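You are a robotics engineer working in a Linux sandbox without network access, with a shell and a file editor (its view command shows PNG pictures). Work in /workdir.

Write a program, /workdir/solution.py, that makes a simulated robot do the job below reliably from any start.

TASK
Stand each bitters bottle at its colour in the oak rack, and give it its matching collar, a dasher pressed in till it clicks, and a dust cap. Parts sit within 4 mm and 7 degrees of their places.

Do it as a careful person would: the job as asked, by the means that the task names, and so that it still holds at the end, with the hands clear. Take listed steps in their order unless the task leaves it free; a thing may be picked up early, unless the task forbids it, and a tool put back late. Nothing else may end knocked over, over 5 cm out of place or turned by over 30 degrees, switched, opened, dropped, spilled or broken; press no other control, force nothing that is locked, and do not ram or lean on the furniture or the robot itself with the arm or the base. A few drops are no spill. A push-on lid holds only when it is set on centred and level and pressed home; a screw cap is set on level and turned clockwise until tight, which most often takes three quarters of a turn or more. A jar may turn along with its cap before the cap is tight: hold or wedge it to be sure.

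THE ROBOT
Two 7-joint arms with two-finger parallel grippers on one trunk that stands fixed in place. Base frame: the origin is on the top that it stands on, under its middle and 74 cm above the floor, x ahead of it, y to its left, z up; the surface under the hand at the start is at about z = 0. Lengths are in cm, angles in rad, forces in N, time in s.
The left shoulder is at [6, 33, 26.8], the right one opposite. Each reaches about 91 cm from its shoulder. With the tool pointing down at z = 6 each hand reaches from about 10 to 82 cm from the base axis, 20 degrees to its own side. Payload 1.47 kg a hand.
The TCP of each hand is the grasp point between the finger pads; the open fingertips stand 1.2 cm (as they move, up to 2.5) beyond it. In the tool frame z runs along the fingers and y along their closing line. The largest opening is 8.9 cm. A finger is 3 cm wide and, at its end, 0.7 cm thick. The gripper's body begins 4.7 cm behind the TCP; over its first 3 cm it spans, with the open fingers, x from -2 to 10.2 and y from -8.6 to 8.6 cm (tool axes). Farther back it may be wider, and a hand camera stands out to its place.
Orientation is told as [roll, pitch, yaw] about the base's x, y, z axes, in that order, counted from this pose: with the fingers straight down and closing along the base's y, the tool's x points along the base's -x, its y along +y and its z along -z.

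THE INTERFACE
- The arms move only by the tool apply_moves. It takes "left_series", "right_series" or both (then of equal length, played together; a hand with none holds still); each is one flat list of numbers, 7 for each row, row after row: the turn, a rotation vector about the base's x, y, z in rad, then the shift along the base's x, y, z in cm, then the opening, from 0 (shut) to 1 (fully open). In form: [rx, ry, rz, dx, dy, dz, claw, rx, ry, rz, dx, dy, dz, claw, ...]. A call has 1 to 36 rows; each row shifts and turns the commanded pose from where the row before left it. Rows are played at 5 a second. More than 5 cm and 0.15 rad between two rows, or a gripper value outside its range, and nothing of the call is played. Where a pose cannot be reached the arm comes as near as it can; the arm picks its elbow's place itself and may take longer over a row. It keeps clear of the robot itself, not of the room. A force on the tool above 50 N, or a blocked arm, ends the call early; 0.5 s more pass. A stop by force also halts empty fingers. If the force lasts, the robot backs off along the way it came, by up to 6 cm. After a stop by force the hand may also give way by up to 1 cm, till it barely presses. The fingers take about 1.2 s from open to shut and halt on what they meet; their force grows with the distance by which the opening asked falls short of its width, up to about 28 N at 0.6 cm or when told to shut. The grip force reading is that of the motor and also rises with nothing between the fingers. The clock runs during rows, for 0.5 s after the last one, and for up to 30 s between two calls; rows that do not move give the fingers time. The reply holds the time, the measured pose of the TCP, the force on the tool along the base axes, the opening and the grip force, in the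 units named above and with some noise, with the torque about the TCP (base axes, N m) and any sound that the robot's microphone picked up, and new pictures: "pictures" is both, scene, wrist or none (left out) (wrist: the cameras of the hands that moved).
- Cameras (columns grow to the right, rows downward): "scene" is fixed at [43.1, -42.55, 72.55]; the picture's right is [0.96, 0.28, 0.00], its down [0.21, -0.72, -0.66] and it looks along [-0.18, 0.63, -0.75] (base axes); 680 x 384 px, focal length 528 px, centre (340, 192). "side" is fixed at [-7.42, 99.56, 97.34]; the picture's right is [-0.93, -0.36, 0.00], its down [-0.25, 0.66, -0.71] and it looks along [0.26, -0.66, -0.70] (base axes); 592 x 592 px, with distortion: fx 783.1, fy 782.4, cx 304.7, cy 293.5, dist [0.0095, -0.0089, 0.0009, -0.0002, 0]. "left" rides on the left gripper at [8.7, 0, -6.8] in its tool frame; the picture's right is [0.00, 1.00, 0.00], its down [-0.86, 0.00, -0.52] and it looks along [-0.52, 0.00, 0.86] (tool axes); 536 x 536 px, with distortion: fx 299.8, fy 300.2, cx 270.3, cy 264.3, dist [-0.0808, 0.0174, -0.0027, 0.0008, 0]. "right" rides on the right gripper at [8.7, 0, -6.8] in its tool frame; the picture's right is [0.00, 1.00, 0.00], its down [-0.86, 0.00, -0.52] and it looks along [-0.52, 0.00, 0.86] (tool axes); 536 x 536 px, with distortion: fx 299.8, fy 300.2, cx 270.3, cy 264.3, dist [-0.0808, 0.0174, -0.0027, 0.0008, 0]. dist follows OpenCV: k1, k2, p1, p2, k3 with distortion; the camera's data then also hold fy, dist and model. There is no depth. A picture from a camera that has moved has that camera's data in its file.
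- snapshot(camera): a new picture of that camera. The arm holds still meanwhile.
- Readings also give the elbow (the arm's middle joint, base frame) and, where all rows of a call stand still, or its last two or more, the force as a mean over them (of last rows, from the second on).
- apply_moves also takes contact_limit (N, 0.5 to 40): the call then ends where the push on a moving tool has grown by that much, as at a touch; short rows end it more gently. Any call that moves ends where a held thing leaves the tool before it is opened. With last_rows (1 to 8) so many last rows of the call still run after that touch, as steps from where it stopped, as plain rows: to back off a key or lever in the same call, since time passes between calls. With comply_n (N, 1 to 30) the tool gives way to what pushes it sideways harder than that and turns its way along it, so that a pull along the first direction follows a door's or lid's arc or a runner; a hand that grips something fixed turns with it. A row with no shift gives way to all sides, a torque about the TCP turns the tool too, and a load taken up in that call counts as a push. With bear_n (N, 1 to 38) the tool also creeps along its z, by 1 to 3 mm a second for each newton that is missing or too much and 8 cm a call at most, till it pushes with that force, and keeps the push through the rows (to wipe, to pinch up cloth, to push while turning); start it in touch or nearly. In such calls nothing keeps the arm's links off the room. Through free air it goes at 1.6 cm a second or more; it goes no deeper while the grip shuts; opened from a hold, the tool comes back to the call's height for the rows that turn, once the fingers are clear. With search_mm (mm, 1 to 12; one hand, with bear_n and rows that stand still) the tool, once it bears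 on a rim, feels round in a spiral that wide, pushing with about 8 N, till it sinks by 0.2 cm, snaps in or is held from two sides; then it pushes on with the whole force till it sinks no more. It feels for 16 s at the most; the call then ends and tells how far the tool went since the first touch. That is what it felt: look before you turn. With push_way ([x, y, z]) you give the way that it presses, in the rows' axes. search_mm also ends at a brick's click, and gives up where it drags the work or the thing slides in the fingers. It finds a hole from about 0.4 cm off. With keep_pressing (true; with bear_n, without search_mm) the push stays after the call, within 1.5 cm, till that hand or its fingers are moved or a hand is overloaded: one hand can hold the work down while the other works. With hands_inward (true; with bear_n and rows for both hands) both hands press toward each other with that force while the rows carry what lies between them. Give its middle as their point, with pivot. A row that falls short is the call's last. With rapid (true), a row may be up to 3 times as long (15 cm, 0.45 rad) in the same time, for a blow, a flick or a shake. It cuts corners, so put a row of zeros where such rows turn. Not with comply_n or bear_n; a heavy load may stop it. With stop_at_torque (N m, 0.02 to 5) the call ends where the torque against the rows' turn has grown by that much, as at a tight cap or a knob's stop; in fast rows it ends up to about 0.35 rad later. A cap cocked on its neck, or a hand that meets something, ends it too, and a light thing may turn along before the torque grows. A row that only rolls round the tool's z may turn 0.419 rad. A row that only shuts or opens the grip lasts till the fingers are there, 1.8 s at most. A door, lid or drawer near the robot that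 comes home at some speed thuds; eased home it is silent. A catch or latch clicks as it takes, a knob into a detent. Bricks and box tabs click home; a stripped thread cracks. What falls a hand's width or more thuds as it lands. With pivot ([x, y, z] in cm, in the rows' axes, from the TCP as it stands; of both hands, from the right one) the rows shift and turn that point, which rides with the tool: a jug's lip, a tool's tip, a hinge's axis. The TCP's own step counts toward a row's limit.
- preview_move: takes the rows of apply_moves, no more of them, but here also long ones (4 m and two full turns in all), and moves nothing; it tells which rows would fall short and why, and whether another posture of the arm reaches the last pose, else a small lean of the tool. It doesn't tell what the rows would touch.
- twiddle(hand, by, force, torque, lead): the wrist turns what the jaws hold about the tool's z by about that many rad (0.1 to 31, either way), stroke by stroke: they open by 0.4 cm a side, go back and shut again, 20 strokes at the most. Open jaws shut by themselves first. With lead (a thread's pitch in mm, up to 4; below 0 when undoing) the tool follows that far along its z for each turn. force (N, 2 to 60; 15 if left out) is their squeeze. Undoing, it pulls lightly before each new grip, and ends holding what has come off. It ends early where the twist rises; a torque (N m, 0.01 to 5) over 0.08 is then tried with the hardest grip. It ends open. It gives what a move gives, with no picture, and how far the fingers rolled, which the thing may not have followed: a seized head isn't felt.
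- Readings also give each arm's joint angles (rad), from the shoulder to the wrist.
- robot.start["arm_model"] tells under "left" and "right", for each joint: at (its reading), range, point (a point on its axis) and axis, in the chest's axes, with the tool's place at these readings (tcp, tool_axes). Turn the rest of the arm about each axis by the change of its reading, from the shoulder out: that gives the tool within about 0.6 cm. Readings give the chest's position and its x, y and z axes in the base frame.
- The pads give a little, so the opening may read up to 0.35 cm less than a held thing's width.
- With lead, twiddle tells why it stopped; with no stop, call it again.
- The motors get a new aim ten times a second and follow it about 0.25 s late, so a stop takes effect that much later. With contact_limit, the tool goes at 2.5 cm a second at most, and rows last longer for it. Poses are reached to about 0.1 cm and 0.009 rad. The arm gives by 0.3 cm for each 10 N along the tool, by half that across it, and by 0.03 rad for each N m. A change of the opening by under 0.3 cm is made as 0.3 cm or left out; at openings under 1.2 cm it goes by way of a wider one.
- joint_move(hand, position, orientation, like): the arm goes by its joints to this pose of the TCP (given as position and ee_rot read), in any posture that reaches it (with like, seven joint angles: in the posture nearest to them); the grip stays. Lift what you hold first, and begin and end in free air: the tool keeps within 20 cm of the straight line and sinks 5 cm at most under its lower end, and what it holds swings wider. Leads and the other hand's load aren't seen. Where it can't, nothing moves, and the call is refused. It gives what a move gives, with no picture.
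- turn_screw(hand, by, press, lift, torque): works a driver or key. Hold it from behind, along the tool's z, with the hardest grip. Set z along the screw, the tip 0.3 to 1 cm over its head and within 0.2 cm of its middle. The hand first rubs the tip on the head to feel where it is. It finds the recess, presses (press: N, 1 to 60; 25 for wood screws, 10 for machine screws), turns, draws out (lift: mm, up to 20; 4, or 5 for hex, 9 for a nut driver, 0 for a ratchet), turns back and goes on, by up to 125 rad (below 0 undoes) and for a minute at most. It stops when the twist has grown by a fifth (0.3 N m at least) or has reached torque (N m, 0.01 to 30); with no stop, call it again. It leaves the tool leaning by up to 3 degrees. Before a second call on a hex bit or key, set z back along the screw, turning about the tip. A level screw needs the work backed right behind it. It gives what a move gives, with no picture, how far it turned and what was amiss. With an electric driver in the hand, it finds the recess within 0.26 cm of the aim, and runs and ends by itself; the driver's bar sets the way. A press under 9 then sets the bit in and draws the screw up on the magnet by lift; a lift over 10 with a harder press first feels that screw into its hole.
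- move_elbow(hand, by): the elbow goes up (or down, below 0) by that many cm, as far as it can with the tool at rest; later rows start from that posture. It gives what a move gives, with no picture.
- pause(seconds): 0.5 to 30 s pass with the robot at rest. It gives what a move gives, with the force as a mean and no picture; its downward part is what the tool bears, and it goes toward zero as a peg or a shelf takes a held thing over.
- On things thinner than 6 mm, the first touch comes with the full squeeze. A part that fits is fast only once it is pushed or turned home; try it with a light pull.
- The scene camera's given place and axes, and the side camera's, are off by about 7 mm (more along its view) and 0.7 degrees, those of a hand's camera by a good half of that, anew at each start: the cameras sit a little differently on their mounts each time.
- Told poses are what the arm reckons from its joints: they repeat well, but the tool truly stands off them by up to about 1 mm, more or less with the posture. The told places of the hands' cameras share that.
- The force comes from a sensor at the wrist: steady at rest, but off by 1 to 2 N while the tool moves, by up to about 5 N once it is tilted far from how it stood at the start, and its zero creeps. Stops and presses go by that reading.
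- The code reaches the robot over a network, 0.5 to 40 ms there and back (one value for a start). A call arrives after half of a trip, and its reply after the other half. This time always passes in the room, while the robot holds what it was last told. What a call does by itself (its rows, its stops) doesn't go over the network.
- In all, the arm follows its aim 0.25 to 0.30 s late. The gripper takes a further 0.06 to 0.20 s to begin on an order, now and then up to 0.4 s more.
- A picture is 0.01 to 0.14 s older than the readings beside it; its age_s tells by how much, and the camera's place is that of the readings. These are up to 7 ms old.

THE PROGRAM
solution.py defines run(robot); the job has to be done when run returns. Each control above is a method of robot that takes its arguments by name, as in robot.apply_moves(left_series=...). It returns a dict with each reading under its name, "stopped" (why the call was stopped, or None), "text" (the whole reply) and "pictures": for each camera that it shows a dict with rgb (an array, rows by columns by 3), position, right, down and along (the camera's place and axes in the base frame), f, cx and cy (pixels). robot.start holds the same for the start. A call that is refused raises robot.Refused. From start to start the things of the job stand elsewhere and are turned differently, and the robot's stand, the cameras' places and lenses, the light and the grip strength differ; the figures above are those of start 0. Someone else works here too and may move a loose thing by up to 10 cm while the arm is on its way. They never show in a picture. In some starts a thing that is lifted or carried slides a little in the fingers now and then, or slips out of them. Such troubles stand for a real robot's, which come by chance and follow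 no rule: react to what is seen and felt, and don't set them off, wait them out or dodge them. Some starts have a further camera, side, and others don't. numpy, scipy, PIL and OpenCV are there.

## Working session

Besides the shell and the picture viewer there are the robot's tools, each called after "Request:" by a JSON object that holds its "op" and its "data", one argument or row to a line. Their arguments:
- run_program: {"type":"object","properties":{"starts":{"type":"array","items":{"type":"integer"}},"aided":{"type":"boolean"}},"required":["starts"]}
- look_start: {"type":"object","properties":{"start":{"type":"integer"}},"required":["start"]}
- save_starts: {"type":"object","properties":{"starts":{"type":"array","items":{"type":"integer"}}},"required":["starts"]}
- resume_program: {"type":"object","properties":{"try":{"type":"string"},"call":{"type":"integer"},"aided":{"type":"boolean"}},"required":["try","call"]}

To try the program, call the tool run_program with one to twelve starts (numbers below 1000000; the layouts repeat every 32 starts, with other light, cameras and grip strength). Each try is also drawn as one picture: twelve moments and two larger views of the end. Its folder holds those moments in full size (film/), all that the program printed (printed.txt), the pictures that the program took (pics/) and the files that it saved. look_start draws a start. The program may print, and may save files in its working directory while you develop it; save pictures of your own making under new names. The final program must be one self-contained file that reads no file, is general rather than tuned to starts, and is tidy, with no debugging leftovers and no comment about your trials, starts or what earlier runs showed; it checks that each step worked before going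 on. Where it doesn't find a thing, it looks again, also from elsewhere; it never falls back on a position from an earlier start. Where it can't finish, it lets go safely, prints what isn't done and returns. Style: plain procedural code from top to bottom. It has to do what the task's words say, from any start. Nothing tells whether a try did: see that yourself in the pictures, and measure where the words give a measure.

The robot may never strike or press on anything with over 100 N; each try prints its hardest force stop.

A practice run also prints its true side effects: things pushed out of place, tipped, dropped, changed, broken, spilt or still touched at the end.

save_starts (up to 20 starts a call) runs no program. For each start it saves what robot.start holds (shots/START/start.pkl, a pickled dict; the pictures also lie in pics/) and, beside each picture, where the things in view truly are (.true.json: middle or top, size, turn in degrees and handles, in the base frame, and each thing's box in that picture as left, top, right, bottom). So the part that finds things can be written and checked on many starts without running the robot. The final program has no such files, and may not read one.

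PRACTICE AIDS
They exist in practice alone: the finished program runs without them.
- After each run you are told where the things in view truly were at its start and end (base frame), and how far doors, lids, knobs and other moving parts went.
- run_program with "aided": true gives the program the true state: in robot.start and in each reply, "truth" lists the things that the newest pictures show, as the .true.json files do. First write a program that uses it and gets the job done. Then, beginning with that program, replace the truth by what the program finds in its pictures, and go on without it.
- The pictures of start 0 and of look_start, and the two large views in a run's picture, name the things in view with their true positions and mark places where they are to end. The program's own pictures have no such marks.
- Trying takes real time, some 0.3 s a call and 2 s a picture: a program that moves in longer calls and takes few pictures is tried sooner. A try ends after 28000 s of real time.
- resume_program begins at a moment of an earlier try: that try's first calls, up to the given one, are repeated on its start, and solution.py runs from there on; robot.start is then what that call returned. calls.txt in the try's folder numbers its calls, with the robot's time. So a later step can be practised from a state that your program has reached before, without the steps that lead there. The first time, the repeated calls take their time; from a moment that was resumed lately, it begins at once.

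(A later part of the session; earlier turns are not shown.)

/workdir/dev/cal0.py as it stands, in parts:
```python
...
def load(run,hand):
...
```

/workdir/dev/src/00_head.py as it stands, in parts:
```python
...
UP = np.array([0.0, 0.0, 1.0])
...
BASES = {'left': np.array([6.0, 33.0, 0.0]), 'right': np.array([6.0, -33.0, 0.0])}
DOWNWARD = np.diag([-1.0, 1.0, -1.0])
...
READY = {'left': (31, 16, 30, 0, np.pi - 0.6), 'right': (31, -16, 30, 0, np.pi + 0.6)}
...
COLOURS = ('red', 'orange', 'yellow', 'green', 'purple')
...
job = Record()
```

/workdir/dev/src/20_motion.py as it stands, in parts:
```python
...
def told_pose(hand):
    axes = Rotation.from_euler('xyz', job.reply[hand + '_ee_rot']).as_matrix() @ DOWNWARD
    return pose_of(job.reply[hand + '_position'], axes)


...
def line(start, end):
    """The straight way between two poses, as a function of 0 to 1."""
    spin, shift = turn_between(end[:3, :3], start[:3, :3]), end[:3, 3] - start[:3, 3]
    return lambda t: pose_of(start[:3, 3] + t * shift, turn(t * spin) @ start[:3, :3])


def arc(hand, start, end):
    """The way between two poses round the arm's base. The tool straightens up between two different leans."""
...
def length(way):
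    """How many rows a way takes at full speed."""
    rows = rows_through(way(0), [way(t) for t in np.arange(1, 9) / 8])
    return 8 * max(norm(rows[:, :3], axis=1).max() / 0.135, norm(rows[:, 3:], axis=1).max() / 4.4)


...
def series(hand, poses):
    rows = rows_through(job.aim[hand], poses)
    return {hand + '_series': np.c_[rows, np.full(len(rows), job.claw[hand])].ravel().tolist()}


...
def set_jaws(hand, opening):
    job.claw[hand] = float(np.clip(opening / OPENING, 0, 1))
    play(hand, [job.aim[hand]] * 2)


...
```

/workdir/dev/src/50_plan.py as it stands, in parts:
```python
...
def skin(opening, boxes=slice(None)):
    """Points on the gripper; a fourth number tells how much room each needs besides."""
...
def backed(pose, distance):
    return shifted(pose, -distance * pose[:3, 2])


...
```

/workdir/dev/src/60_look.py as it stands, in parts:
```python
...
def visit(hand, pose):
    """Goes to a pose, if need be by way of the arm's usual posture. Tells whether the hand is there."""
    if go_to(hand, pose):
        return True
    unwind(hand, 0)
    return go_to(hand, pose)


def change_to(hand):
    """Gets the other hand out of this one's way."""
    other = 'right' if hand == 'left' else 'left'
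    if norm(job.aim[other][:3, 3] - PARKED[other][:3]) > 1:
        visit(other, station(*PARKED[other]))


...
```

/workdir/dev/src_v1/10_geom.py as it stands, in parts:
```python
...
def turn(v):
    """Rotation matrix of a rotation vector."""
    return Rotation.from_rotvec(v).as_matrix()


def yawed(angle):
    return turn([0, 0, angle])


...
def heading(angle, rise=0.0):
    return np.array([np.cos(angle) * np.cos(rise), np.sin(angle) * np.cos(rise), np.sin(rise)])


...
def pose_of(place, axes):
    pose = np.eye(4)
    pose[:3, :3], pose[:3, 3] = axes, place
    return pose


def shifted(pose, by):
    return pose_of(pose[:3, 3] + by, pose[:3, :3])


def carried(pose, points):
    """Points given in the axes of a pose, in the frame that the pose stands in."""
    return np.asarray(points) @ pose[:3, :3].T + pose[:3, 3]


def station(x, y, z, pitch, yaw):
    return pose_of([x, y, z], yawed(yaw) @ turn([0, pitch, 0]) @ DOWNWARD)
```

```bash
cd /workdir/dev; cat src/70_job.py; cat x_dev.py; cat lib.py; cat an.py; cat ed.py build.py
```

```text
# ---------------------------------------------------------------- handling the parts


def aim_finely(hand, pose):
    """Goes to a pose and takes out what the arm is off by. Tells whether it is there."""
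    arrived = glide(hand, pose, 0.4)
    for _ in range(2):
        aim, told = job.aim[hand], told_pose(hand)
        shift, spin = pose[:3, 3] - told[:3, 3], turn_between(pose[:3, :3], told[:3, :3])
        if arrived and (norm(shift) > 0.04 or norm(spin) > 0.012):
            arrived = play(hand, [pose_of(aim[:3, 3] + 0.8 * shift, turn(0.8 * spin) @ aim[:3, :3])])
    return arrived


def feel(hand, way, speed):
    """Moves at so many cm a second until the hand touches something. Tells whether it did."""
    return not glide(hand, shifted(job.aim[hand], way), speed / 22, contact_limit=4)


def holding(hand):
    return abs(width(hand) - job.load.size) < 0.35


def load_pose(hand):
    return told_pose(hand) @ job.load.grip


def last_look(hand, part):
    """Looks at a part from just above it and follows a small shift. Tells whether it is there as it was."""
    views = having_in_sight(part, [photograph(hand)])
    if not views:
        return True
    trace('last', target=slide(Record(**vars(part)), views, 0.4, 0.1), view=views[0], was=part.pose)
    if slide(part, views, 0.4, 0.1).score < 0.7 * LIKELY[part.kind]:
        return False
    sharpen(part, views + part.views)
    return part.kind != 'cap' or right_way(part, views + part.views) > -0.3


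def pick(hand, hold):
    """Takes a part as planned. Tells whether it is in the hand."""
    part, planned = hold.part, hold.part.pose
    set_jaws(hand, hold.opening)
    if follow(hand, hold.there) and last_look(hand, part):
        tool = part.pose @ inv(planned) @ hold.tool
        if aim_finely(hand, backed(tool, 2.8)) and not feel(hand, 2.8 * tool[:3, 2], 2.0):
            set_jaws(hand, 0)
            off = carried(inv(told_pose(hand)), tool[:3, 3])
            hold.grip, job.load = shifted(hold.grip, off * [1, 0, 1]), hold
        if not (job.load and holding(hand) and glide(hand, shifted(job.aim[hand], 2 * UP), 0.3) and holding(hand)):
            let_go(hand, hold)
    forget(part)
    return job.load is not None


def let_go(hand, hold):
    job.load = None
    set_jaws(hand, hold.opening)
    glide(hand, backed(job.aim[hand], HOVER + 1))


def carry(hand, goals, lift):
    """Takes the held part to so high above one of its goals. Tells whether it is there."""
    for _ in range(2):
        for end in endings(hand, job.load, goals)[:8]:
            if go_to(hand, shifted(end, lift * UP), 0.7, onward=end) or not holding(hand):
                return holding(hand)
        unwind(hand, 0)
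    return False


def measure_grip(view):
    """Finds the held part in a view, and takes note if it has slid or turned between the pads."""
    load, axes, trials = job.load, view.tool[:3, :3], []
    for tilt in (None, 0, -0.15, 0.15, -0.3, 0.3, -0.5, 0.5):
        held = thing_at(load.part.kind, load.part.tone, view.tool @ pose_of(0, turn([0, tilt or 0, 0])) @ load.grip)
        if tilt is not None:
            slide(held, [view], 1.0, 0.1, axes.T[::2])
        trials.append(refine(held, [view], (0.1, 0.02, 0.3, 0.005, 0.05, 0.005), axes))
    held = max(trials, key=lambda trial: trial.score + 0.08 * (trial is trials[0]))
    trace('grip', held=held, view=view, was=view.tool @ load.grip, local=trials[0].score)
    grip = inv(view.tool) @ held.pose
    moved = carried(grip, SHAPES[held.kind].middle) - carried(load.grip, SHAPES[held.kind].middle)
    if abs(moved[0]) > 0.11 or abs(moved[2]) > 0.2 or norm(grip[:3, 2] - load.grip[:3, 2]) > 0.055:
        load.grip = grip
    return held


def seat_of(kind, colour):
    """Where the origin of a part belongs."""
    stack = job.stacks[colour]
    x, y, _ = stack[0].pose[:3, 3] if stack else carried(job.blocks['rack'].pose, RACK_HOLES[job.holes[colour]])
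    return np.array([x, y, SEATS[kind]])


def sight_seat(colour, view, held):
    """The seat of the held part, as a view shows what it is to go on. None if that isn't there."""
    stack, rack = job.stacks[colour], job.blocks['rack']
    base = rack if not stack else stack[-1] if held.kind == 'cap' else stack[0]
    seen = thing_at(base.kind, base.tone, base.pose, [held] + [thing for thing in [rack] + stack if thing is not base])
    give = (0.12, 0.12, 0.08, 1e-4, 1e-4, 1e-4 if stack else 0.005)
    trials = [refine(trial, [view], give) for trial in (seen, slide(Record(**vars(seen)), [view], 0.6, 0.1))]
    seen = max(trials, key=lambda trial: trial.score + 0.1 * (trial is trials[0]))
    trace('seat', target=seen, view=view, was=base.pose)
    return carried(seen.pose @ inv(base.pose), seat_of(held.kind, colour)) if seen.score > 0.28 else None


def tool_for(hand, place):
    """The pose of the tool, near its present one, in which the held part stands upright at a place."""
    axes = (job.aim[hand] @ job.load.grip)[:3, :3]
    return pose_of(place, turn(swing(axes[:, 2], UP)) @ axes) @ inv(job.load.grip)


def line_up(hand, colour):
    """Brings the held part over its seat and looks at both. Gives the seat as it is seen, or None."""
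    kind = job.load.part.kind
    seat, lift = seat_of(kind, colour), ENTRIES[kind] + HOVER
    for _ in range(3):
        if apart(load_pose(hand)[:3, 3], seat) < 1 and load_pose(hand)[2, 2] > 0.995:
            glide(hand, tool_for(hand, seat + lift * UP))
        elif not carry(hand, seat_poses(seat), lift):
            return None
        view, grip = photograph(hand), job.load.grip
        if not holding(hand):
            return None
        held = measure_grip(view)
        if norm(job.load.grip[:3, 2] - grip[:3, 2]) < 0.1:
            return sight_seat(colour, view, held)
    return None


def insert(hand, colour):
    """Lowers the held part onto its seat, trying a little to the side when it meets a rim. Tells whether it is in."""
    entry, job.clicked = ENTRIES[job.load.part.kind], False
    for number, aside in enumerate(PROBES):
        if number % 4 == 0:
            seat = line_up(hand, colour)
        if seat is None or not aim_finely(hand, tool_for(hand, seat + aside + (entry + 0.7) * UP)):
            return False
        touched = feel(hand, -(entry + 1.4) * UP, 0.9)
        height = load_pose(hand)[2, 3] - seat[2]
        trace('probe', kind=job.load.part.kind, number=number, height=height, touched=touched)
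        if not holding(hand) or job.clicked or (touched and height < 0.45 * entry):
            return holding(hand)
        glide(hand, shifted(job.aim[hand], (entry + 0.7 - height) * UP), 0.3)
    return False


def press_home(hand, dasher):
    """Presses a dasher in with the fingertips on its flange. Tells whether it clicked."""
    tool = job.aim[hand]
    over = pose_of(dasher.pose[:3, 3] + (1.55 + fingertip(1.2)) * UP, turn(swing(tool[:3, 2], -UP)) @ tool[:3, :3])
    if not visit(hand, shifted(over, 3 * UP)):
        return False
    set_jaws(hand, 1.25)
    if aim_finely(hand, over):
        free = np.array(job.reply[hand + '_force'])
        for _ in range(16 if feel(hand, -1.5 * UP, 0.9) else 0):
            force = np.array(job.reply[hand + '_force']) - free
            if not job.clicked and force[2] < 40:
                play(hand, [shifted(job.aim[hand], [0.02 * force[0], 0.02 * force[1], -0.22])])
                trace('push', force=force)
    trace('press', clicked=job.clicked, at=told_pose(hand)[:3, 3] - over[:3, 3])
    glide(hand, shifted(over, HOVER * UP), 0.3)
    return job.clicked


def seen_on_seat(kind, colour, views):
    """The part as the views show it on its seat; None if they don't."""
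    seat = seat_of(kind, colour)
    beside = [job.blocks['rack']] + [other for other in job.stacks[colour] if other.kind != kind]
    part = thing_at(kind, PART_TONES.get(kind, colour), pose_of(seat, np.eye(3)), beside)
    refine(slide(part, views, 0.3, 0.1), views, (0.15, 0.15, 0.05 if kind == 'bottle' else 0.2, 0.01, 0.01, 1e-4))
    if views: trace('sits', target=part, view=views[0], was=pose_of(seat, np.eye(3)))
    good = part.score > (LIKELY[kind] + SURE[kind]) / 2 - 0.1 and norm(part.pose[:3, 3] - seat) < 0.45
    return part if good else None


def confirm(kind, colour, views):
    """The part as it sits on its seat, by these views or else by a closer look; None if it isn't there."""
    return seen_on_seat(kind, colour, views) or seen_on_seat(
        kind, colour, look_round(np.r_[seat_of(kind, colour)[:2], 15], 4, 3))


def put_down(hand):
    """Puts the held part on a free spot of the table. Gives the spot where it left the hand."""
    if carry(hand, resting_poses(job.load.part), 2):
        feel(hand, -3 * UP, 0.9)
    elif holding(hand):
        feel(hand, -job.aim[hand][2, 3] * UP, 1.5)
    spot = load_pose(hand)[:3, 3]
    let_go(hand, job.load)
    return spot


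def bring_nearer(part):
    """Moves a part to where it is easy to take, with whichever hand can."""
    for hand in BASES:
        change_to(hand)
        if hand not in job.calibrated:
            look_over(hand)
        unwind(hand, 0.7 if hand == 'left' else 0)
        hold = plan_move(hand, part, resting_poses(part), 2)
        if hold:
            look_for(put_down(hand) if pick(hand, hold) else middle(part))
            return


def place(colour):
    """Fits the part that the left hand holds and checks that it sits. Tells whether it does."""
    hold, kind = job.load, job.load.part.kind
    if not insert('left', colour) and holding('left'):
        put_down('left')
        survey()
        return False
    spot = load_pose('left')[:3, 3]
    let_go('left', hold)
    part = apart(spot, seat_of(kind, colour)) < 3 and confirm(kind, colour, [photograph('left')])
    if not part:
        look_for(spot)
        return False
    seat = seat_of(kind, colour)
    job.stacks[colour].append(part)
    restack(colour, seat if kind in ('collar', 'cap') else part.pose[:3, 3])
    part.home = kind != 'dasher' or job.clicked or any(press_home('left', part) for _ in range(3))
    return True


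def fit(kind, colour):
    """Finds a part of this kind for one bottle and fits it, or gives up after some attempts."""
    passed = Counter()
    for attempt in range(10):
        parts = loose_parts(kind, PART_TONES.get(kind, colour))
        if not parts:
            return
        part = min(parts, key=lambda part: (passed[id(part)], part.pose[2, 2] < 0.98, -part.score))
        passed[id(part)] += 1
        trace('try', kind=kind, colour=colour, attempt=attempt, part=part)
        if not examine(part):
            forget(part)
            job.doubted.append(part)
            look_for(middle(part))
            continue
        change_to('left')
        unwind('left')
        sure = kind != 'cap' or upright(part) or right_way(part, part.views) > 0.3
        if kind == 'cap' and not upright(part): trace('way', votes=float(right_way(part, part.views)))
        hold = sure and plan_move('left', part, seat_poses(seat_of(kind, colour)), ENTRIES[kind] + HOVER)
        trace('plan', hold=hold)
        if not hold:
            if all(passed[id(other)] for other in parts):
                bring_nearer(part)
        elif not pick('left', hold):
            look_for(middle(part))
        elif place(colour):
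            return


def inspect():
    """Looks at the rack once more, and strikes off the topmost parts that are no longer on it."""
    views = look_round(middle(job.blocks['rack']) + 14 * UP, 10, 3)
    for colour, stack in job.stacks.items():
        while stack and not confirm(stack[-1].kind, colour, showing(views, middle(stack[-1]), 3)):
            stack.pop()


def shortfalls():
    missing = [f'the {kind} for {colour} is not fitted' for colour in COLOURS
               for kind in list(SEATS)[len(job.stacks[colour]):]]
    return missing + [f'the dasher for {colour} did not click' for colour in COLOURS
                      for part in job.stacks[colour] if not part.home]


def run(robot):
    job.robot, job.reply, job.load, job.clicked = robot, robot.start, None, False
    job.aim, job.claw = {hand: told_pose(hand) for hand in BASES}, {hand: 1.0 for hand in BASES}
    job.white = {hand: np.float32([200, 200, 200]) for hand in BASES}
    job.mount, job.calibrated, job.looks = {hand: np.zeros(6) for hand in BASES}, set(), Counter()
    job.blocks, job.holes, job.sheet = {}, {}, 52.0
    job.loose, job.stacks = [], {colour: [] for colour in COLOURS}
    for job.round in range(3):
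        job.doubted = []
        survey()
        for level, kind in enumerate(SEATS):
            for colour in reversed(COLOURS):
                if len(job.stacks[colour]) == level:
                    fit(kind, colour)
        inspect()
        if all(len(stack) == len(SEATS) for stack in job.stacks.values()):
            break
    visit('left', station(*READY['left']))
    print('Not done: ' + '; '.join(shortfalls()) + '.' if shortfalls() else 'All five bottles are complete.')
import pickle, time, traceback, os
LOG=open('trace.txt','w'); RAW=[]; EV=[]; STATE=[]
def out(*a):
    print(f"[{job.reply['t']:.0f}|{NCALL[0]}]",*a,file=LOG); LOG.flush()
def fmt(v):
    if isinstance(v,np.ndarray): return str(np.round(v,2).tolist()).replace(' ','')
    if isinstance(v,float): return f'{v:.2f}'
    if isinstance(v,Record) and hasattr(v,'kind'): return f"{v.kind}/{v.tone}@{fmt(middle(v))}a{fmt(v.pose[:3,2]) if v.pose[2,2]<.999 else ''}s{v.score:.2f}"
    if isinstance(v,Record) and hasattr(v,'stance'): return f"cost{v.cost:.2f} z{fmt(v.tool[:3,2])} x{fmt(v.tool[:3,0])} grip{fmt(v.grip[:3,3])}{fmt(v.grip[:3,2])} w{v.size}/{v.opening:.1f}"
    return str(v)
def trace(tag,**k):
    view=k.pop('view',None); was=k.pop('was',None); t=k.get('held') or k.get('target')
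    if was is not None:
        A=view.tool[:3,:3] if tag=='grip' else np.eye(3)
        k['d']=(middle(t)-carried(was,SHAPES[t.kind].middle))@A; k['r']=np.degrees(swing(was[:3,2],t.pose[:3,2])@A).round(0)
        EV.append((tag,view.n,t.kind,t.tone,t.pose.copy(),was.copy(),[(b.kind,b.tone,b.pose.copy()) for b in t.beside]))
    out(tag,*[f'{a}={fmt(b)}' for a,b in k.items()])
NCALL=[0]
class Spy:
    def __init__(s,r): s.r=r; s.start=r.start; s.Refused=r.Refused
    def __getattr__(s,n):
        def f(**k):
            try: r=getattr(s.r,n)(**k)
            except s.Refused as e: out('  ! REFUSED',n,str(e)[:150]); raise
            NCALL[0]+=1
            if n=='joint_move': out('  jm',np.round(job.reply[k['hand']+'_joint angles'],1))
            if n=='preview_move':
                bad=[v for a,v in r.items() if 'fall short' in a]
                if bad: out('  preview',str(bad)[:150])
                return r
            extra=[l[:110] for l in r['text'].split('\n') if not l.startswith(('left_','right_','t:','chest','left joints','right joints')) and 'as much as was asked' not in l]
            if extra and n!='move_elbow': out('  !',n,extra,'w',r.get('left_grip_width'))
            if 'left_elbow' in r: STATE.append((NCALL[0],r['t'],*r['left_position'],*r['left_force'],r['left_grip_width'],*r['left_elbow'],*r['left_joint angles']))
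            return r
        return f
_view_of=view_of
def view_of(hand,picture,place,opening):
    v=_view_of(hand,picture,place,opening); v.n=len(RAW)
    RAW.append(dict(hand=hand,picture={**picture,'rgb':cv2.imencode('.png',picture['rgb'])[1]},place=place,opening=opening,call=NCALL[0],t=job.reply['t'],truth=job.reply.get('truth'))); return v
def wrap(name,post=None):
    g=globals(); f=g[name]
    def w(*a,**k):
        t=time.time(); n=len(RAW); r=f(*a,**k); out(name,f'views{n}-{len(RAW)} {time.time()-t:.0f}s',post(r,*a) if post else ''); return r
    g[name]=w
def wanted():
    have=[(t.kind,t.tone) for t in everything()]
    return {k:n-have.count(k) for k,n in {**PARTS,**CUPS}.items() if n!=have.count(k)}
def world(): return [(t.kind,t.tone,t.pose.copy()) for t in everything()]
def _s(r,*a):
    EV.append(('world',len(RAW),world())); return 'wanted '+str(wanted())+' odd: '+' '.join(fmt(t) for t in job.loose if not t.pose[2,2]>.98 or t.score<SURE[t.kind] and t.kind!='cup')
wrap('survey',_s); wrap('look_for',_s); wrap('examine',lambda r,p:f'{r} {fmt(p)}'); wrap('bring_nearer',lambda r,p:r); wrap('pick',lambda r,h,hold:f'{r} {h} {fmt(hold.part)} w{width(h)}'); wrap('put_down',lambda r,h:fmt(r)); wrap('carry',lambda r,h,*a:f'{r} z{fmt(job.aim[h][:3,2])} x{fmt(job.aim[h][:3,0])}'); wrap('inspect',_s)
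_run=run
def run(robot):
    t=time.time()
    try: _run(Spy(robot))
    except Exception: out('CRASH',traceback.format_exc()); print(traceback.format_exc()[-600:])
    out('end',round(time.time()-t),{c:len(s) for c,s in job.stacks.items()})
    pickle.dump(dict(raw=RAW,ev=EV,mount=job.mount,state=np.array(STATE)),open('log.pkl','wb'))
import glob,pickle,json,time,sys,os
exec(''.join(open(f).read() for f in sorted(glob.glob('/workdir/dev/src/*.py'))))
np.set_printoptions(precision=3,suppress=True,linewidth=200)
def reset():
    job.white={h:np.float32([200,200,200]) for h in BASES}; job.mount={h:np.zeros(6) for h in BASES}
def old_views(run,hand='left'):
    st,log=pickle.load(open(f'/workdir/runs/{run}/log.pkl','rb'))
    return [view_of(hand,(e[2] if len(e)>2 else e[1])['pictures'][hand],e[1][hand+'_position'],e[1][hand+'_grip_width']) for e in log if e[0]==hand]
def truth_of(start):
    return json.load(open(f'/workdir/shots/{start%32}/pics/000_scene.true.json'))['things']
def u8(rgb): return (rgb[...,::-1]*200).clip(0,255).astype(np.uint8)
def tile(ims,cols,out='/workdir/dev/a.png'):
    ims=[i if i.ndim==3 else cv2.cvtColor(i,cv2.COLOR_GRAY2BGR) for i in ims]
    h=max(i.shape[0] for i in ims);w=max(i.shape[1] for i in ims)
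    M=np.zeros(((len(ims)+cols-1)//cols*h,cols*w,3),np.uint8)
    for i,im in enumerate(ims): M[i//cols*h:i//cols*h+im.shape[0],i%cols*w:i%cols*w+im.shape[1]]=im
    cv2.imwrite(out,M)
RUNS={0:'008_start0',3:'006_start3',28:'006_start28',35:'007_start35',40:'007_start40'}
def draw(view,things,scale=1,crop=None,size=300):
    if crop is not None:
        c=pixels(view,crop[0]); s=size/2/(crop[1]*300/norm(view.camera[:3,3]-crop[0])); o=size/2-s*c; sz=(size,size)
    else: s=scale; o=np.zeros(2); sz=(int(536*s),)*2
    im=cv2.warpAffine(u8(view.rgb),np.array([[s,0,o[0]],[0,s,o[1]]]),sz,flags=cv2.INTER_CUBIC)
    for t in things:
        for a in pixels(view,outline(t,view)[0])*s+o: cv2.circle(im,(int(round(a[0])),int(round(a[1]))),0 if crop is None else 1,(255,255,0),-1)
    return im
def vs_truth(t,T):
    c=middle(t); m=[x for x in T if t.kind in x['name'].split()[-1] and (t.tone not in COLOURS or t.tone in x['name'])]
    s=f'{t.kind:6s} {t.tone:6s} {c.round(2)} tilt {np.degrees(np.arccos(t.pose[2,2].clip(-1,1))):.0f} sc {t.score:.2f}'
    if m:
        x=min(m,key=lambda x:norm(c-x['centre'])); e=c-x['centre']; s+=f" err {e.round(2)} T{x['tilt']}"+(' BAD' if norm(e)>.3 else '')
    return s
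def sub(p,a,b):
    p='/workdir/dev/src/'+p; s=open(p).read(); assert s.count(a)==1,(p,s.count(a),a); open(p,'w').write(s.replace(a,b))
def trace(*a,**k): pass
class Run:
    def __init__(s,name):
        s.D=pickle.load(open(glob.glob(f'/workdir/runs/{name}/log.pkl')[-1],'rb')); reset(); job.mount=s.D['mount']; s.cache={}
        job.load=None; job.doubted=[]; job.round=0; job.stacks={c:[] for c in COLOURS}; job.loose=[]; job.blocks={}; job.sheet=52
    def view(s,n):
        if n not in s.cache:
            r=s.D['raw'][n]; p={**r['picture'],'rgb':cv2.imdecode(r['picture']['rgb'],1)}
            s.cache[n]=view_of(r['hand'],p,r['place'],r['opening']); s.cache[n].n=n
        return s.cache[n]
    def views(s,a,b): return [s.view(n) for n in range(a,b)]
    def truth(s,n): return s.D['raw'][n]['truth']
    def world(s,n):
        """state of the world as last recorded at or before view n"""
        e=[e for e in s.D['ev'] if e[0]=='world' and e[1]<=n][-1]
        T=[thing_at(*t) for t in e[2]]
        job.blocks={t.kind:t for t in T if t.kind in BLOCKS}; job.loose=[t for t in T if t.kind not in BLOCKS]
        job.sheet=job.blocks['rack'].pose[0,3]+5.5
        return T
#!/usr/bin/env python3
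import sys,pickle,re,glob,numpy as np
np.set_printoptions(precision=2,suppress=True,linewidth=200)
def short(l):
    l=re.sub(r'(-?\d+\.\d\d+)',lambda m:f'{float(m[1]):.1f}' if abs(float(m[1]))>=1 else m[1],l)
    for a,b in (('/black',''),('/cork',''),('wanted {} ',''),('odd: ',''),("left hand out of reach, approached as far as the arm can: ",'SHORT '),('apply_moves ',''),('; the commanded pose is now the measured one',''),('-0.0,','0,'),('0.0,','0,'),('kind=',''),('colour=',''),('attempt=','#'),('part=',''),('target=',''),('held=',''),('views','v')): l=l.replace(a,b) if a not in('-0.0,','0.0,') else re.sub(r'(?<![\d.])'+a.replace('.','\\.'),b,l)
    return l
for pat in sys.argv[1:]:
  for run in sorted(glob.glob('/workdir/runs/'+pat)):
    print('=====',run.split('/')[-1])
    L=open(run+'/trace.txt').read().split('\n'); prev=0; N=[]; seen={}; skipped=0
    for l in L:
        b=l.split('] ',1)[-1]; tag=b.split(' ')[0]; show=True
        if tag=='try': show='attempt=0' not in l
        elif tag=='plan': show='None' in l or 'False' in l
        elif tag=='carry': show='False' in l
        elif tag=='examine': show='False' in l
        elif tag=='way': show=float(l.split('=')[-1])<0.5
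        elif tag=='push': show=False; prev=eval(re.search(r'force=(\S+)',l)[1])[2]
        elif b.startswith('  jm') or tag in('bring_nearer','inspect'): show=False
        elif tag=='pick': show='True' not in l or 'right' in l
        elif tag=='probe':
            show=False; n=int(re.search(r'number=(\d+)',l)[1]); h=float(re.search(r'height=(\S+)',l)[1])
            if n: N.append(round(h,2))
            if (h<0.5 and (n or abs(h)>0.25)) or n==15: show=True; l+=f' {N[:2]}'; N=[]
        elif tag in('grip','seat','sits','last'):
            d=np.array(eval(re.search(r' d=(\S+)',l)[1])); r=np.array(eval(re.search(r' r=(\S+)',l)[1])); s=float(re.search(r's(-?\d\.\d\d) ',l)[1])
            show=abs(d).max()>(0.19 if tag=='grip' else 0.29) or abs(r).max()>3 or s<0.33
        elif tag=='press': show='True' not in l
        elif 'heard: snap' in l or 'preview' in l: show=False
        if show:
            key=re.sub(r'[-\d.]+','',b)[:70] if tag not in('grip','probe','survey') else l; seen[key]=seen.get(key,0)+1
            if seen[key]<=2: print(short(l)[:185])
            else: skipped+=1
    try: D=pickle.load(open(run+'/log.pkl','rb'))
    except Exception: continue
    S=D['state']; print('skipped',skipped,'click N',prev,'elbow zmin',S[:,11].min(),'Fmax',np.linalg.norm(S[:,5:8],axis=1).max().round(1),'views',len(D['raw']))
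import glob
def sub(a,b):
    hits=[f for f in glob.glob('/workdir/dev/src/*.py') if a in open(f).read()]
    assert len(hits)==1 and open(hits[0]).read().count(a)==1,(hits,a)
    s=open(hits[0]).read(); open(hits[0],'w').write(s.replace(a,b))
def redef(name,text):
    """replace a whole top-level function"""
    import re
    for f in glob.glob('/workdir/dev/src/*.py'):
        s=open(f).read(); m=re.search(r'^def '+name+r'\(.*?\n\n\n',s,re.S|re.M)
        if m: open(f,'w').write(s[:m.start()]+(text.strip('\n')+'\n\n\n' if text else '')+s[m.end():]); return
    raise KeyError(name)
#!/usr/bin/env python3
# build.py [main file]  -> solution.py
import sys,glob
src=''.join(open(f).read() for f in sorted(glob.glob('/workdir/dev/src/*.py')))
for f in sys.argv[1:]: src+='\n\n'+open(f).read()
open('/workdir/solution.py','w').write(src.rstrip()+'\n')
compile(src,'solution.py','exec')
print(len(src.splitlines()),'lines')
```

```bash
cd /workdir; ls runs | tail -20; ls runs/014_start28; ls runs/014_start28/film | head; ls shots | head -40 | tr '\n' ' '; df -h . | tail -1; cat dev/x_jm.py; cat dev/t10.py
```

```text
005_start2
006_start28
006_start3
007_start35
007_start40
008_start0
009_start1
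010_start1
011_start0
011_start2
011_start3
011_start8
012_start1
013_start1
014_start14
014_start16
014_start23
014_start28
014_start6
014_start8
calls.txt
film
film.png
log.pkl
pics
printed.txt
solution.py
trace.txt
00_0s.png
01_80s.png
02_139s.png
03_225s.png
04_346s.png
05_544s.png
06_876s.png
07_1085s.png
08_1339s.png
09_1646s.png
0 1 10 11 12 13 14 15 16 17 18 19 2 20 21 22 23 24 25 26 27 28 29 3 30 31 4 5 6 7 8 9 /dev/vda        252G  3.3G   78G   5% /
def trace(*a,**k): pass
def run(robot):
    job.robot, job.reply, job.load, job.clicked = robot, robot.start, None, False
    job.aim, job.claw = {hand: told_pose(hand) for hand in BASES}, {hand: 1.0 for hand in BASES}
    job.blocks, job.loose, job.stacks, job.sheet = {}, [], {colour: [] for colour in COLOURS}, 52.0
    h='left'
    def say(t): print(t,round(job.reply['t'],1),np.round(job.reply[h+'_position'],1),np.round(job.reply[h+'_joint angles'],2),job.reply[h+'_elbow'],[l[:200] for l in job.reply['text'].split('\n') if not l.startswith(('left','right_','t:','chest'))])
    change_to(h)
    b=-0.6
    def P(r,z,lx,ly,spin=np.pi): return pose_of(BASES[h]+r*heading(b)+z*UP, yawed(b)@turn([lx,ly,0])@yawed(-spin)@DOWNWARD)
    def jm(N,like,t):
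        try:
            job.reply=robot.joint_move(hand=h,position=N[:3,3].tolist(),orientation=Rotation.from_matrix(N[:3,:3]@DOWNWARD).as_euler('xyz').tolist(),like=like); say(t)
            job.aim[h]=told_pose(h)
        except robot.Refused as e: print(t,'refused',e)
    N=P(30,30,0,0)
    go_to(h,N)
    # lean out past the singular point, then round it
    for sgn in (1,-1):
        jm(P(38,25,0,-1.3,np.pi-sgn*2.4),[-b,-0.6,0,2.6,0,-0.4,sgn*2.4],'out')
        jm(P(38,25,0,-1.0,np.pi-sgn*2.4),[-b,-0.6,0,2.6,-sgn*2.9,-0.4,0],'flip')
        go_to(h,P(30,30,0,0,np.pi-sgn*2)); say('rows')
        jm(N,[-b,-0.6,0,2.4,0,1.3,0],'back')
        jm(P(38,30,0,-1.0),[-b,-0.6,0,2.6,0,0.2,0],'via')
        jm(N,[-b,-0.6,0,2.4,0,1.3,0],'back')
    jm(P(30,30,0,0,1.0),[-b,-0.6,0,2.4,-2.9,-1.3,0],'flip at once')
    jm(N,[-b,-0.6,0,2.4,0,1.3,0],'back')
exec(open('/workdir/dev/lib.py').read())
for run in sorted(glob.glob('/workdir/runs/014_*')):
    R=Run(run.split('/')[-1]); last=None
    for e in R.D['ev']:
        if e[0]!='grip': continue
        v=R.view(e[1]); A=v.tool[:3,:3]; was=thing_at(e[2],e[3],e[5]); got=thing_at(e[2],e[3],e[4])
        m=[x for x in R.truth(e[1]) or [] if e[2] in x['name'] and norm(middle(was)-x['centre'])<2]
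        d=(middle(got)-middle(was))@A; r=np.degrees(swing(was.pose[:3,2],got.pose[:3,2])@A)[1]
        t=(m[0]['centre']-middle(was))@A if m else np.zeros(3)
        if abs(d).max()>0.17 or abs(t).max()>0.17 or (m and m[0]['tilt']>2) or abs(r)>3:
            print(run[-7:],e[1],e[2],'meas',d.round(2),round(r),'true',t.round(2) if m else None,m[0]['tilt'] if m else '','w',R.D['raw'][e[1]]['opening'],'slant',round(np.degrees(np.arccos(min(1,-A[2,2])))))
```

View /workdir/shots/28/pics/000_scene.png

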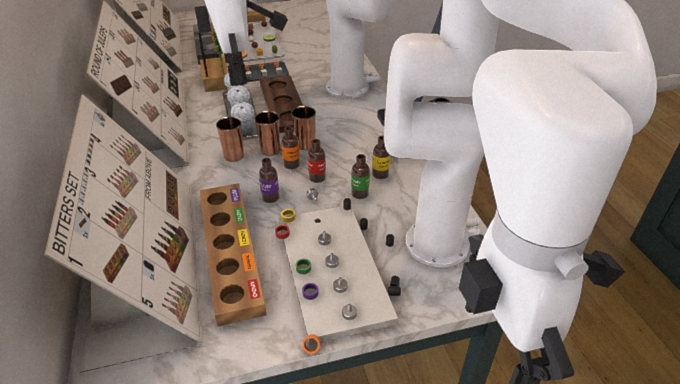

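```bash
cd /workdir/dev; cp -r src src_v2; cat > x_near.py <<'EOF'
import pickle,time
def trace(*a,**k): pass
def run(robot):
    job.robot, job.reply, job.load, job.clicked = robot, robot.start, None, False
    job.aim, job.claw = {hand: told_pose(hand) for hand in BASES}, {hand: 1.0 for hand in BASES}
    job.blocks, job.loose, job.stacks, job.sheet = {}, [], {colour: [] for colour in COLOURS}, 52.0
    OUT=[]
    def ask(hand,ways):
        shares = [max(1, round(min(length(way) / 2.5, 34 / len(ways)))) for way in ways]
        poses = [way(step / count) for way, count in zip(ways, shares) for step in range(1, count + 1)]
        try: r=robot.preview_move(**series(hand, poses[:36]))
        except robot.Refused as e: r={'refused':str(e)}
        return poses,r
    def P(spot,lean,dirn,flip):
        # tool leans by `lean` with its rear toward bearing dirn; camera on the upper side unless flip
        A=yawed(dirn)@turn([0,lean,0])@yawed(flip)@DOWNWARD
        return backed(pose_of(spot,A),2.0)
    change_to('left'); visit('left',station(*READY['left'])); set_jaws('left',3.1)
    rng=np.random.default_rng(0); t=time.time()
    while time.time()-t<200 and len(OUT)<700:
        r=rng.uniform(8.5,14); b=rng.uniform(-0.9,0.3); lean=rng.uniform(0.1,1.15); d=rng.uniform(-1.6,1.6); flip=rng.choice([0,0,0,np.pi,np.pi/2,-np.pi/2])
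        T=P(BASES['left']+r*heading(b)+1.3*UP,lean,b+d,flip); H=backed(T,4); top=shifted(H,8*UP+4*heading(b))
        poses,res=ask('left',[arc('left',job.aim['left'],top),line(top,H),line(H,T)])
        OUT.append(('left',r,b,lean,d,flip,T,poses,res))
    print(len(OUT),time.time()-t)
    for o in OUT[:3]: print(o[1:6],o[-1])
    for park in [(20,62,32,0,-0.5),(14,82,34,0,-1.6)]:
        print(visit('left',station(*park)),job.reply['left_joint angles'],job.reply['left_elbow'])
        print(visit('right',station(*READY['right']))); set_jaws('right',3.1); t=time.time(); n=len(OUT)
        while time.time()-t<100 and len(OUT)<n+300:
            r=rng.uniform(8.5,14); b=rng.uniform(-0.9,0.3); lean=rng.uniform(0.0,1.1); d=rng.uniform(-2.2,0.2); flip=rng.choice([0,0,0,np.pi,np.pi/2,-np.pi/2])
            T=P(BASES['left']+r*heading(b)+1.3*UP,lean,d,flip); H=backed(T,4); top=shifted(H,8*UP+4*heading(b))
            poses,res=ask('right',[arc('right',job.aim['right'],top),line(top,H),line(H,T)])
            OUT.append(('right%d'%park[1],r,b,lean,d,flip,T,poses,res))
        print(len(OUT))
    pickle.dump(OUT,open('near.pkl','wb'))
EOF
python3 build.py x_near.py
```

```text
1438 lines
```

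Request:
{"op": "run_program", "data": {
  "starts": [28]
}}

```text
start 28: the program ran to its end; ended at 51 s after 1315 calls; force stops 0; side effects: none; picture: runs/015_start28/film.png
truly, at the start (base frame, cm): oak bitters rack middle [46.1, 24.2, 1.7], turned -89.0 degrees; red bitters bottle middle [24.3, 6.0, 5.2], turned -23.0 degrees; red collar middle [35.5, 23.8, 2.5], turned -180.0 degrees; black dust cap middle [18.5, 42.5, 0.8], turned -108.0 degrees; orange bitters bottle middle [29.0, -0.6, 5.2], turned -166.0 degrees; orange collar middle [35.4, 49.6, 1.5], turned -28.0 degrees; black dust cap middle [17.7, 40.6, 0.8], turned 151.0 degrees; yellow bitters bottle middle [9.7, 8.6, 5.2], turned 180.0 degrees; yellow collar middle [33.5, 19.4, 2.5], turned 172.0 degrees; black dust cap middle [15.1, 30.4, 1.1], turned -139.0 degrees; green bitters bottle middle [16.3, 14.1, 5.2], turned 1.0 degrees; green collar middle [33.4, 33.8, 2.5], turned -90.0 degrees; black dust cap middle [18.7, 24.5, 1.1], turned 65.0 degrees; purple bitters bottle middle [35.8, 10.0, 5.2], turned -99.0 degrees; purple collar middle [33.4, 39.8, 2.5], turned -90.0 degrees; black dust cap middle [20.9, 19.6, 2.9], turned -113.0 degrees
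truly, at the end (base frame, cm): oak bitters rack middle [46.1, 24.2, 1.7], turned -89.0 degrees; red bitters bottle middle [24.3, 6.0, 5.2], turned -23.0 degrees; red collar middle [35.5, 23.8, 2.5], turned -180.0 degrees; black dust cap middle [18.5, 42.5, 0.8], turned -108.0 degrees; orange bitters bottle middle [29.0, -0.6, 5.2], turned -166.0 degrees; orange collar middle [35.4, 49.6, 1.5], turned -28.0 degrees; black dust cap middle [17.7, 40.6, 0.8], turned 151.0 degrees; yellow bitters bottle middle [9.7, 8.6, 5.2], turned 180.0 degrees; yellow collar middle [33.5, 19.4, 2.5], turned 172.0 degrees; black dust cap middle [15.1, 30.4, 1.1], turned -139.0 degrees; green bitters bottle middle [16.3, 14.1, 5.2], turned 1.0 degrees; green collar middle [33.4, 33.8, 2.5], turned -90.0 degrees; black dust cap middle [18.7, 24.5, 1.1], turned 65.0 degrees; purple bitters bottle middle [35.8, 10.0, 5.2], turned -99.0 degrees; purple collar middle [33.4, 39.8, 2.5], turned -90.0 degrees; black dust cap middle [20.9, 19.6, 2.9], turned -113.0 degrees
700 147.56750345230103
(12.003289280268, -0.5762559434833556, 0.14302220013300443, -1.547111566308707, np.float64(0.0)) {'stopped': None, 'text': 'left hand would fall short: row 6, 7 (row 6: joint 2, 4 at its end (1 is at the shoulder); short by 2.6 cm and 0.0 rad; no clear posture reaches the last pose from here; it does with the tool turned by [0.279, 0.436, 0.07] rad about the base axes)', 'left hand would fall short': 'row 6, 7 (row 6: joint 2, 4 at its end (1 is at the shoulder); short by 2.6 cm and 0.0 rad; no clear posture reaches the last pose from here; it does with the tool turned by [0.279, 0.436, 0.07] rad about the base axes)', 'pictures': {}}
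(13.52015567502747, -0.1720370690793842, 0.8659713890331981, 0.1395999726893531, np.float64(1.5707963267948966)) {'stopped': None, 'text': 'every row is in reach', 'every row is in reach': '', 'pictures': {}}
(13.642898330832725, 0.07902426494583847, 0.1028754251786555, 1.1436936850802222, np.float64(3.141592653589793)) {'stopped': None, 'text': 'left hand would fall short: row 6, 7 (row 6: joint 2, 4 at its end (1 is at the shoulder); short by 0.7 cm and 0.0 rad; no clear posture reaches the last pose from here; it does with the tool turned by [0.087, 0.244, -0.035] rad about the base axes)', 'left hand would fall short': 'row 6, 7 (row 6: joint 2, 4 at its end (1 is at the shoulder); short by 0.7 cm and 0.0 rad; no clear posture reaches the last pose from here; it does with the tool turned by [0.087, 0.244, -0.035] rad about the base axes)', 'pictures': {}}
True [-1.108, -0.539, -0.01, 2.278, -0.003, 1.401, 1.527] [1.2, 23.59, 54.59]
True
1000
True [-1.082, 0.065, -0.342, 1.653, 0.024, 1.429, 0.113] [7.62, 39.79, 55.7]
True
1300
```

```bash
cd /workdir/dev; cat > t13.py <<'EOF'
exec(open('/workdir/dev/lib.py').read())
import re
O=pickle.load(open('/workdir/runs/015_start28/near.pkl','rb'))
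for who in ('left','right62','right82'):
    L=[o for o in O if o[0]==who]
    C=Counter(); 
    for o in L:
        t=o[-1].get('text',str(o[-1])); m=re.search(r'row \d+: ([^;]*)',t)
        C[(m[1] if m else t[:30],'another' in t)]+=1
    print(who,C)
    # min distance of gripper skin from the left column axis, ok vs body
    rows=[]
    for o in L:
        t=o[-1].get('text','')
        S=carried(o[6],skin(3.1)[:,:3]); rr=np.hypot(S[:,0]-6,S[:,1]-33)
        rows.append((o[1],o[3],o[4],o[5],rr.min(),S[:,2].min(),'every' in t,'body' in t or 'other arm' in t))
    A=np.array(rows,float)
    for fl in (0,np.pi,np.pi/2,-np.pi/2):
        print(' flip',round(fl,1))
        for lo in np.arange(8.5,14,0.75):
            s=''
            for le in np.arange(0,1.15,0.2):
                m=(abs(A[:,3]-fl)<.1)&(A[:,0]>=lo)&(A[:,0]<lo+.75)&(A[:,1]>=le)&(A[:,1]<le+.2)
                s+=f' {int(A[m,6].sum()):2d}/{m.sum():2d}'
            print('  r',lo,s)
EOF
python3 t13.py
```

```text
left Counter({('every row is in reach', False): 366, ("the arm would meet the robot's body", False): 281, ('joint 2, 4 at its end (1 is at the shoulder)', False): 23, ('joint 4, 7 at its end (1 is at the shoulder)', False): 8, ("the arm would meet the robot's body", True): 8, ('joint 2, 4 at its end (1 is at the shoulder)', True): 5, ('joint 4 at its end (1 is at the shoulder)', False): 5, ('joint 4, 7 at its end (1 is at the shoulder)', True): 3, ('joint 2, 4, 7 at its end (1 is at the shoulder)', False): 1})
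 flip 0
  r 8.5   0/ 5  0/12  0/ 7  1/11  2/ 5  1/ 3
  r 9.25   0/10  0/ 5  0/ 5  2/ 9  4/ 6  2/ 3
  r 10.0   0/ 4  0/ 4  1/12  6/ 6 10/11  7/ 8
  r 10.75   0/ 5  0/ 4  1/ 9  4/ 4 11/11  4/ 4
  r 11.5   0/ 5  2/10  8/ 9  5/ 9 11/12  4/ 4
  r 12.25   0/ 5  1/ 7  5/ 5  7/ 7  6/ 6  9/10
  r 13.0   0/ 5  6/10  7/ 8 14/15 12/12 10/11
  r 13.75   0/ 3  4/ 5  4/ 5  1/ 1  5/ 5  2/ 2
 flip 3.1
  r 8.5   0/ 0  1/ 3  1/ 5  1/ 6  1/ 4  1/ 2
  r 9.25   0/ 3  0/ 2  1/ 3  0/ 0  0/ 2  2/ 3
  r 10.0   0/ 1  1/ 3  3/ 3  0/ 2  1/ 2  1/ 1
  r 10.75   0/ 0  1/ 3  1/ 1  5/ 7  1/ 1  0/ 1
  r 11.5   0/ 1  1/ 2  2/ 3  4/ 4  1/ 2  2/ 2
  r 12.25   0/ 1  5/ 8  1/ 1  2/ 4  2/ 2  2/ 2
  r 13.0   1/ 3  1/ 1  3/ 3  3/ 3  3/ 3  0/ 0
  r 13.75   0/ 0  0/ 0  2/ 2  0/ 0  1/ 1  3/ 3
 flip 1.6
  r 8.5   0/ 0  0/ 4  0/ 3  0/ 1  0/ 1  0/ 2
  r 9.25   0/ 2  0/ 4  0/ 4  0/ 5  2/ 6  0/ 3
  r 10.0   0/ 1  0/ 4  2/ 6  1/ 2  3/ 3  4/ 4
  r 10.75   0/ 2  1/ 4  5/ 5  1/ 1  4/ 4  6/ 6
  r 11.5   0/ 2  0/ 1  5/ 6  4/ 5  5/ 5  2/ 2
  r 12.25   0/ 0  4/ 7  2/ 2  1/ 2  3/ 3  2/ 2
  r 13.0   0/ 0  1/ 3  3/ 3  2/ 2  4/ 4  3/ 3
  r 13.75   0/ 0  0/ 0  1/ 1  3/ 3  1/ 1  0/ 0
 flip -1.6
  r 8.5   0/ 4  0/ 5  0/ 7  0/ 2  0/ 4  0/ 1
  r 9.25   0/ 0  0/ 2  0/ 3  0/ 5  1/ 4  1/ 1
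  r 10.0   0/ 2  0/ 5  1/ 3  2/ 6  1/ 2  1/ 1
  r 10.75   0/ 4  1/ 5  1/ 1  4/ 5  5/ 5  2/ 2
  r 11.5   0/ 1  0/ 1  4/ 6  3/ 3  2/ 2  1/ 1
  r 12.25   0/ 1  0/ 1  3/ 4  3/ 3  3/ 3  0/ 0
  r 13.0   0/ 2  0/ 3  2/ 2  2/ 2  2/ 2  1/ 1
  r 13.75   0/ 0  0/ 1  2/ 2  1/ 1  1/ 1  1/ 1
right62 Counter({('the arm would meet the other arm', False): 136, ('every row is in reach', False): 111, ("the arm would meet the robot's body", False): 28, ('the arm is stretched', False): 13, ('the arm is stretched', True): 6, ('the arm would meet the other arm', True): 5, ("the arm would meet the robot's body", True): 1})
 flip 0
  r 8.5   0/ 3  0/ 7  0/ 1  0/ 4  1/ 3  0/ 0
  r 9.25   0/ 1  0/ 8  0/ 1  2/ 4  1/ 1  0/ 0
  r 10.0   0/ 8  0/ 2  0/ 8  4/ 5  1/ 2  1/ 1
  r 10.75   0/ 2  0/ 0  0/ 2  1/ 1  3/ 3  2/ 4
  r 11.5   0/ 6  0/ 5  0/ 3  4/ 5  3/ 4  1/ 4
  r 12.25   0/ 6  1/ 2  0/ 3  4/ 5  4/ 4  2/ 2
  r 13.0   0/ 2  1/ 2  4/ 4  2/ 2  5/ 8  1/ 1
  r 13.75   0/ 2  0/ 0  1/ 1  0/ 0  3/ 3  1/ 2
 flip 3.1
  r 8.5   0/ 1  0/ 2  0/ 0  0/ 0  0/ 2  1/ 1
  r 9.25   0/ 0  0/ 2  0/ 2  0/ 0  0/ 1  1/ 1
  r 10.0   0/ 0  0/ 2  1/ 1  0/ 0  1/ 2  0/ 0
  r 10.75   0/ 3  0/ 0  0/ 0  2/ 3  3/ 3  2/ 2
  r 11.5   0/ 0  1/ 3  0/ 0  0/ 1  0/ 0  0/ 0
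  r 12.25   0/ 1  1/ 1  3/ 3  2/ 2  0/ 0  0/ 1
  r 13.0   0/ 3  1/ 1  0/ 0  0/ 1  0/ 0  0/ 0
  r 13.75   0/ 0  2/ 3  0/ 0  0/ 0  0/ 0  0/ 0
 flip 1.6
  r 8.5   0/ 1  0/ 5  0/ 1  0/ 1  0/ 2  0/ 1
  r 9.25   0/ 0  0/ 0  0/ 1  0/ 1  1/ 1  0/ 0
  r 10.0   0/ 0  0/ 0  2/ 4  1/ 2  0/ 0  1/ 1
  r 10.75   0/ 4  0/ 1  1/ 2  1/ 3  0/ 1  0/ 0
  r 11.5   0/ 2  0/ 0  3/ 3  2/ 2  1/ 2  1/ 1
  r 12.25   0/ 2  0/ 1  1/ 1  2/ 2  2/ 3  0/ 0
  r 13.0   0/ 1  1/ 2  1/ 3  1/ 2  1/ 1  0/ 0
  r 13.75   0/ 1  0/ 0  0/ 0  0/ 0  0/ 0  0/ 0
 flip -1.6
  r 8.5   0/ 1  0/ 0  0/ 0  0/ 2  0/ 1  0/ 0
  r 9.25   0/ 3  0/ 0  0/ 0  1/ 4  0/ 0  0/ 1
  r 10.0   0/ 1  0/ 2  0/ 0  0/ 1  0/ 2  0/ 0
  r 10.75   0/ 0  0/ 2  0/ 1  0/ 0  1/ 1  0/ 0
  r 11.5   0/ 2  0/ 0  1/ 1  1/ 2  1/ 1  0/ 0
  r 12.25   0/ 0  0/ 0  1/ 1  0/ 1  1/ 2  0/ 1
  r 13.0   0/ 2  3/ 3  1/ 2  0/ 0  0/ 0  0/ 0
  r 13.75   0/ 1  2/ 2  0/ 0  0/ 0  1/ 1  0/ 0
right82 Counter({('the arm would meet the other arm', False): 128, ('every row is in reach', False): 106, ("the arm would meet the robot's body", False): 40, ('the arm is stretched', False): 10, ('the arm would meet the other arm', True): 9, ('the arm is stretched', True): 5, ('joint 7 at its end (1 is at the shoulder)', True): 1, ('joint 4 at its end (1 is at the shoulder)', False): 1})
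 flip 0
  r 8.5   0/ 1  0/ 4  0/ 3  1/ 6  3/ 6  1/ 2
  r 9.25   0/ 2  0/ 3  0/ 4  0/ 1  1/ 2  1/ 2
  r 10.0   0/ 3  0/ 4  0/ 5  0/ 1  3/ 5  1/ 1
  r 10.75   0/ 6  0/ 5  0/ 5  0/ 1  2/ 4  2/ 2
  r 11.5   0/ 2  1/ 2  3/ 7  3/ 3  6/ 7  3/ 4
  r 12.25   0/ 5  0/ 4  2/ 2  3/ 3  1/ 2  0/ 0
  r 13.0   0/ 5  2/ 3  3/ 3  9/12  1/ 2  0/ 2
  r 13.75   0/ 0  0/ 0  3/ 3  0/ 0  1/ 1  1/ 1
 flip 3.1
  r 8.5   0/ 0  0/ 3  0/ 3  0/ 1  0/ 2  0/ 0
  r 9.25   0/ 3  0/ 2  0/ 1  1/ 2  0/ 0  0/ 1
  r 10.0   0/ 3  0/ 1  0/ 1  2/ 4  1/ 2  0/ 1
  r 10.75   0/ 2  0/ 1  3/ 4  0/ 1  1/ 1  0/ 0
  r 11.5   0/ 2  0/ 1  1/ 1  0/ 0  1/ 1  1/ 1
  r 12.25   0/ 3  0/ 1  1/ 2  0/ 0  1/ 1  0/ 0
  r 13.0   0/ 0  0/ 0  0/ 0  2/ 3  1/ 3  3/ 3
  r 13.75   0/ 2  1/ 1  0/ 0  0/ 0  0/ 0  0/ 0
 flip 1.6
  r 8.5   0/ 1  0/ 2  0/ 2  0/ 2  0/ 1  0/ 1
  r 9.25   0/ 0  0/ 3  0/ 1  0/ 1  0/ 0  0/ 0
  r 10.0   0/ 0  0/ 0  0/ 0  0/ 2  0/ 0  1/ 1
  r 10.75   0/ 0  0/ 1  1/ 4  0/ 0  0/ 0  0/ 0
  r 11.5   0/ 4  0/ 1  0/ 0  0/ 0  1/ 1  1/ 1
  r 12.25   0/ 0  1/ 1  1/ 1  0/ 0  0/ 0  1/ 1
  r 13.0   0/ 0  0/ 0  0/ 1  0/ 0  0/ 0  1/ 2
  r 13.75   0/ 1  0/ 0  2/ 2  0/ 0  0/ 0  0/ 0
 flip -1.6
  r 8.5   0/ 1  0/ 3  0/ 1  0/ 1  0/ 4  0/ 0
  r 9.25   0/ 4  0/ 1  0/ 2  0/ 2  0/ 0  0/ 0
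  r 10.0   0/ 2  0/ 2  0/ 1  1/ 1  1/ 1  1/ 1
  r 10.75   0/ 0  0/ 0  0/ 0  3/ 3  1/ 1  0/ 0
  r 11.5   0/ 3  1/ 1  1/ 1  0/ 0  0/ 0  0/ 0
  r 12.25   0/ 1  0/ 0  3/ 3  1/ 1  1/ 1  0/ 0
  r 13.0   0/ 0  0/ 0  1/ 1  1/ 1  1/ 1  1/ 1
  r 13.75   0/ 0  0/ 0  0/ 0  0/ 0  1/ 1  0/ 0
```

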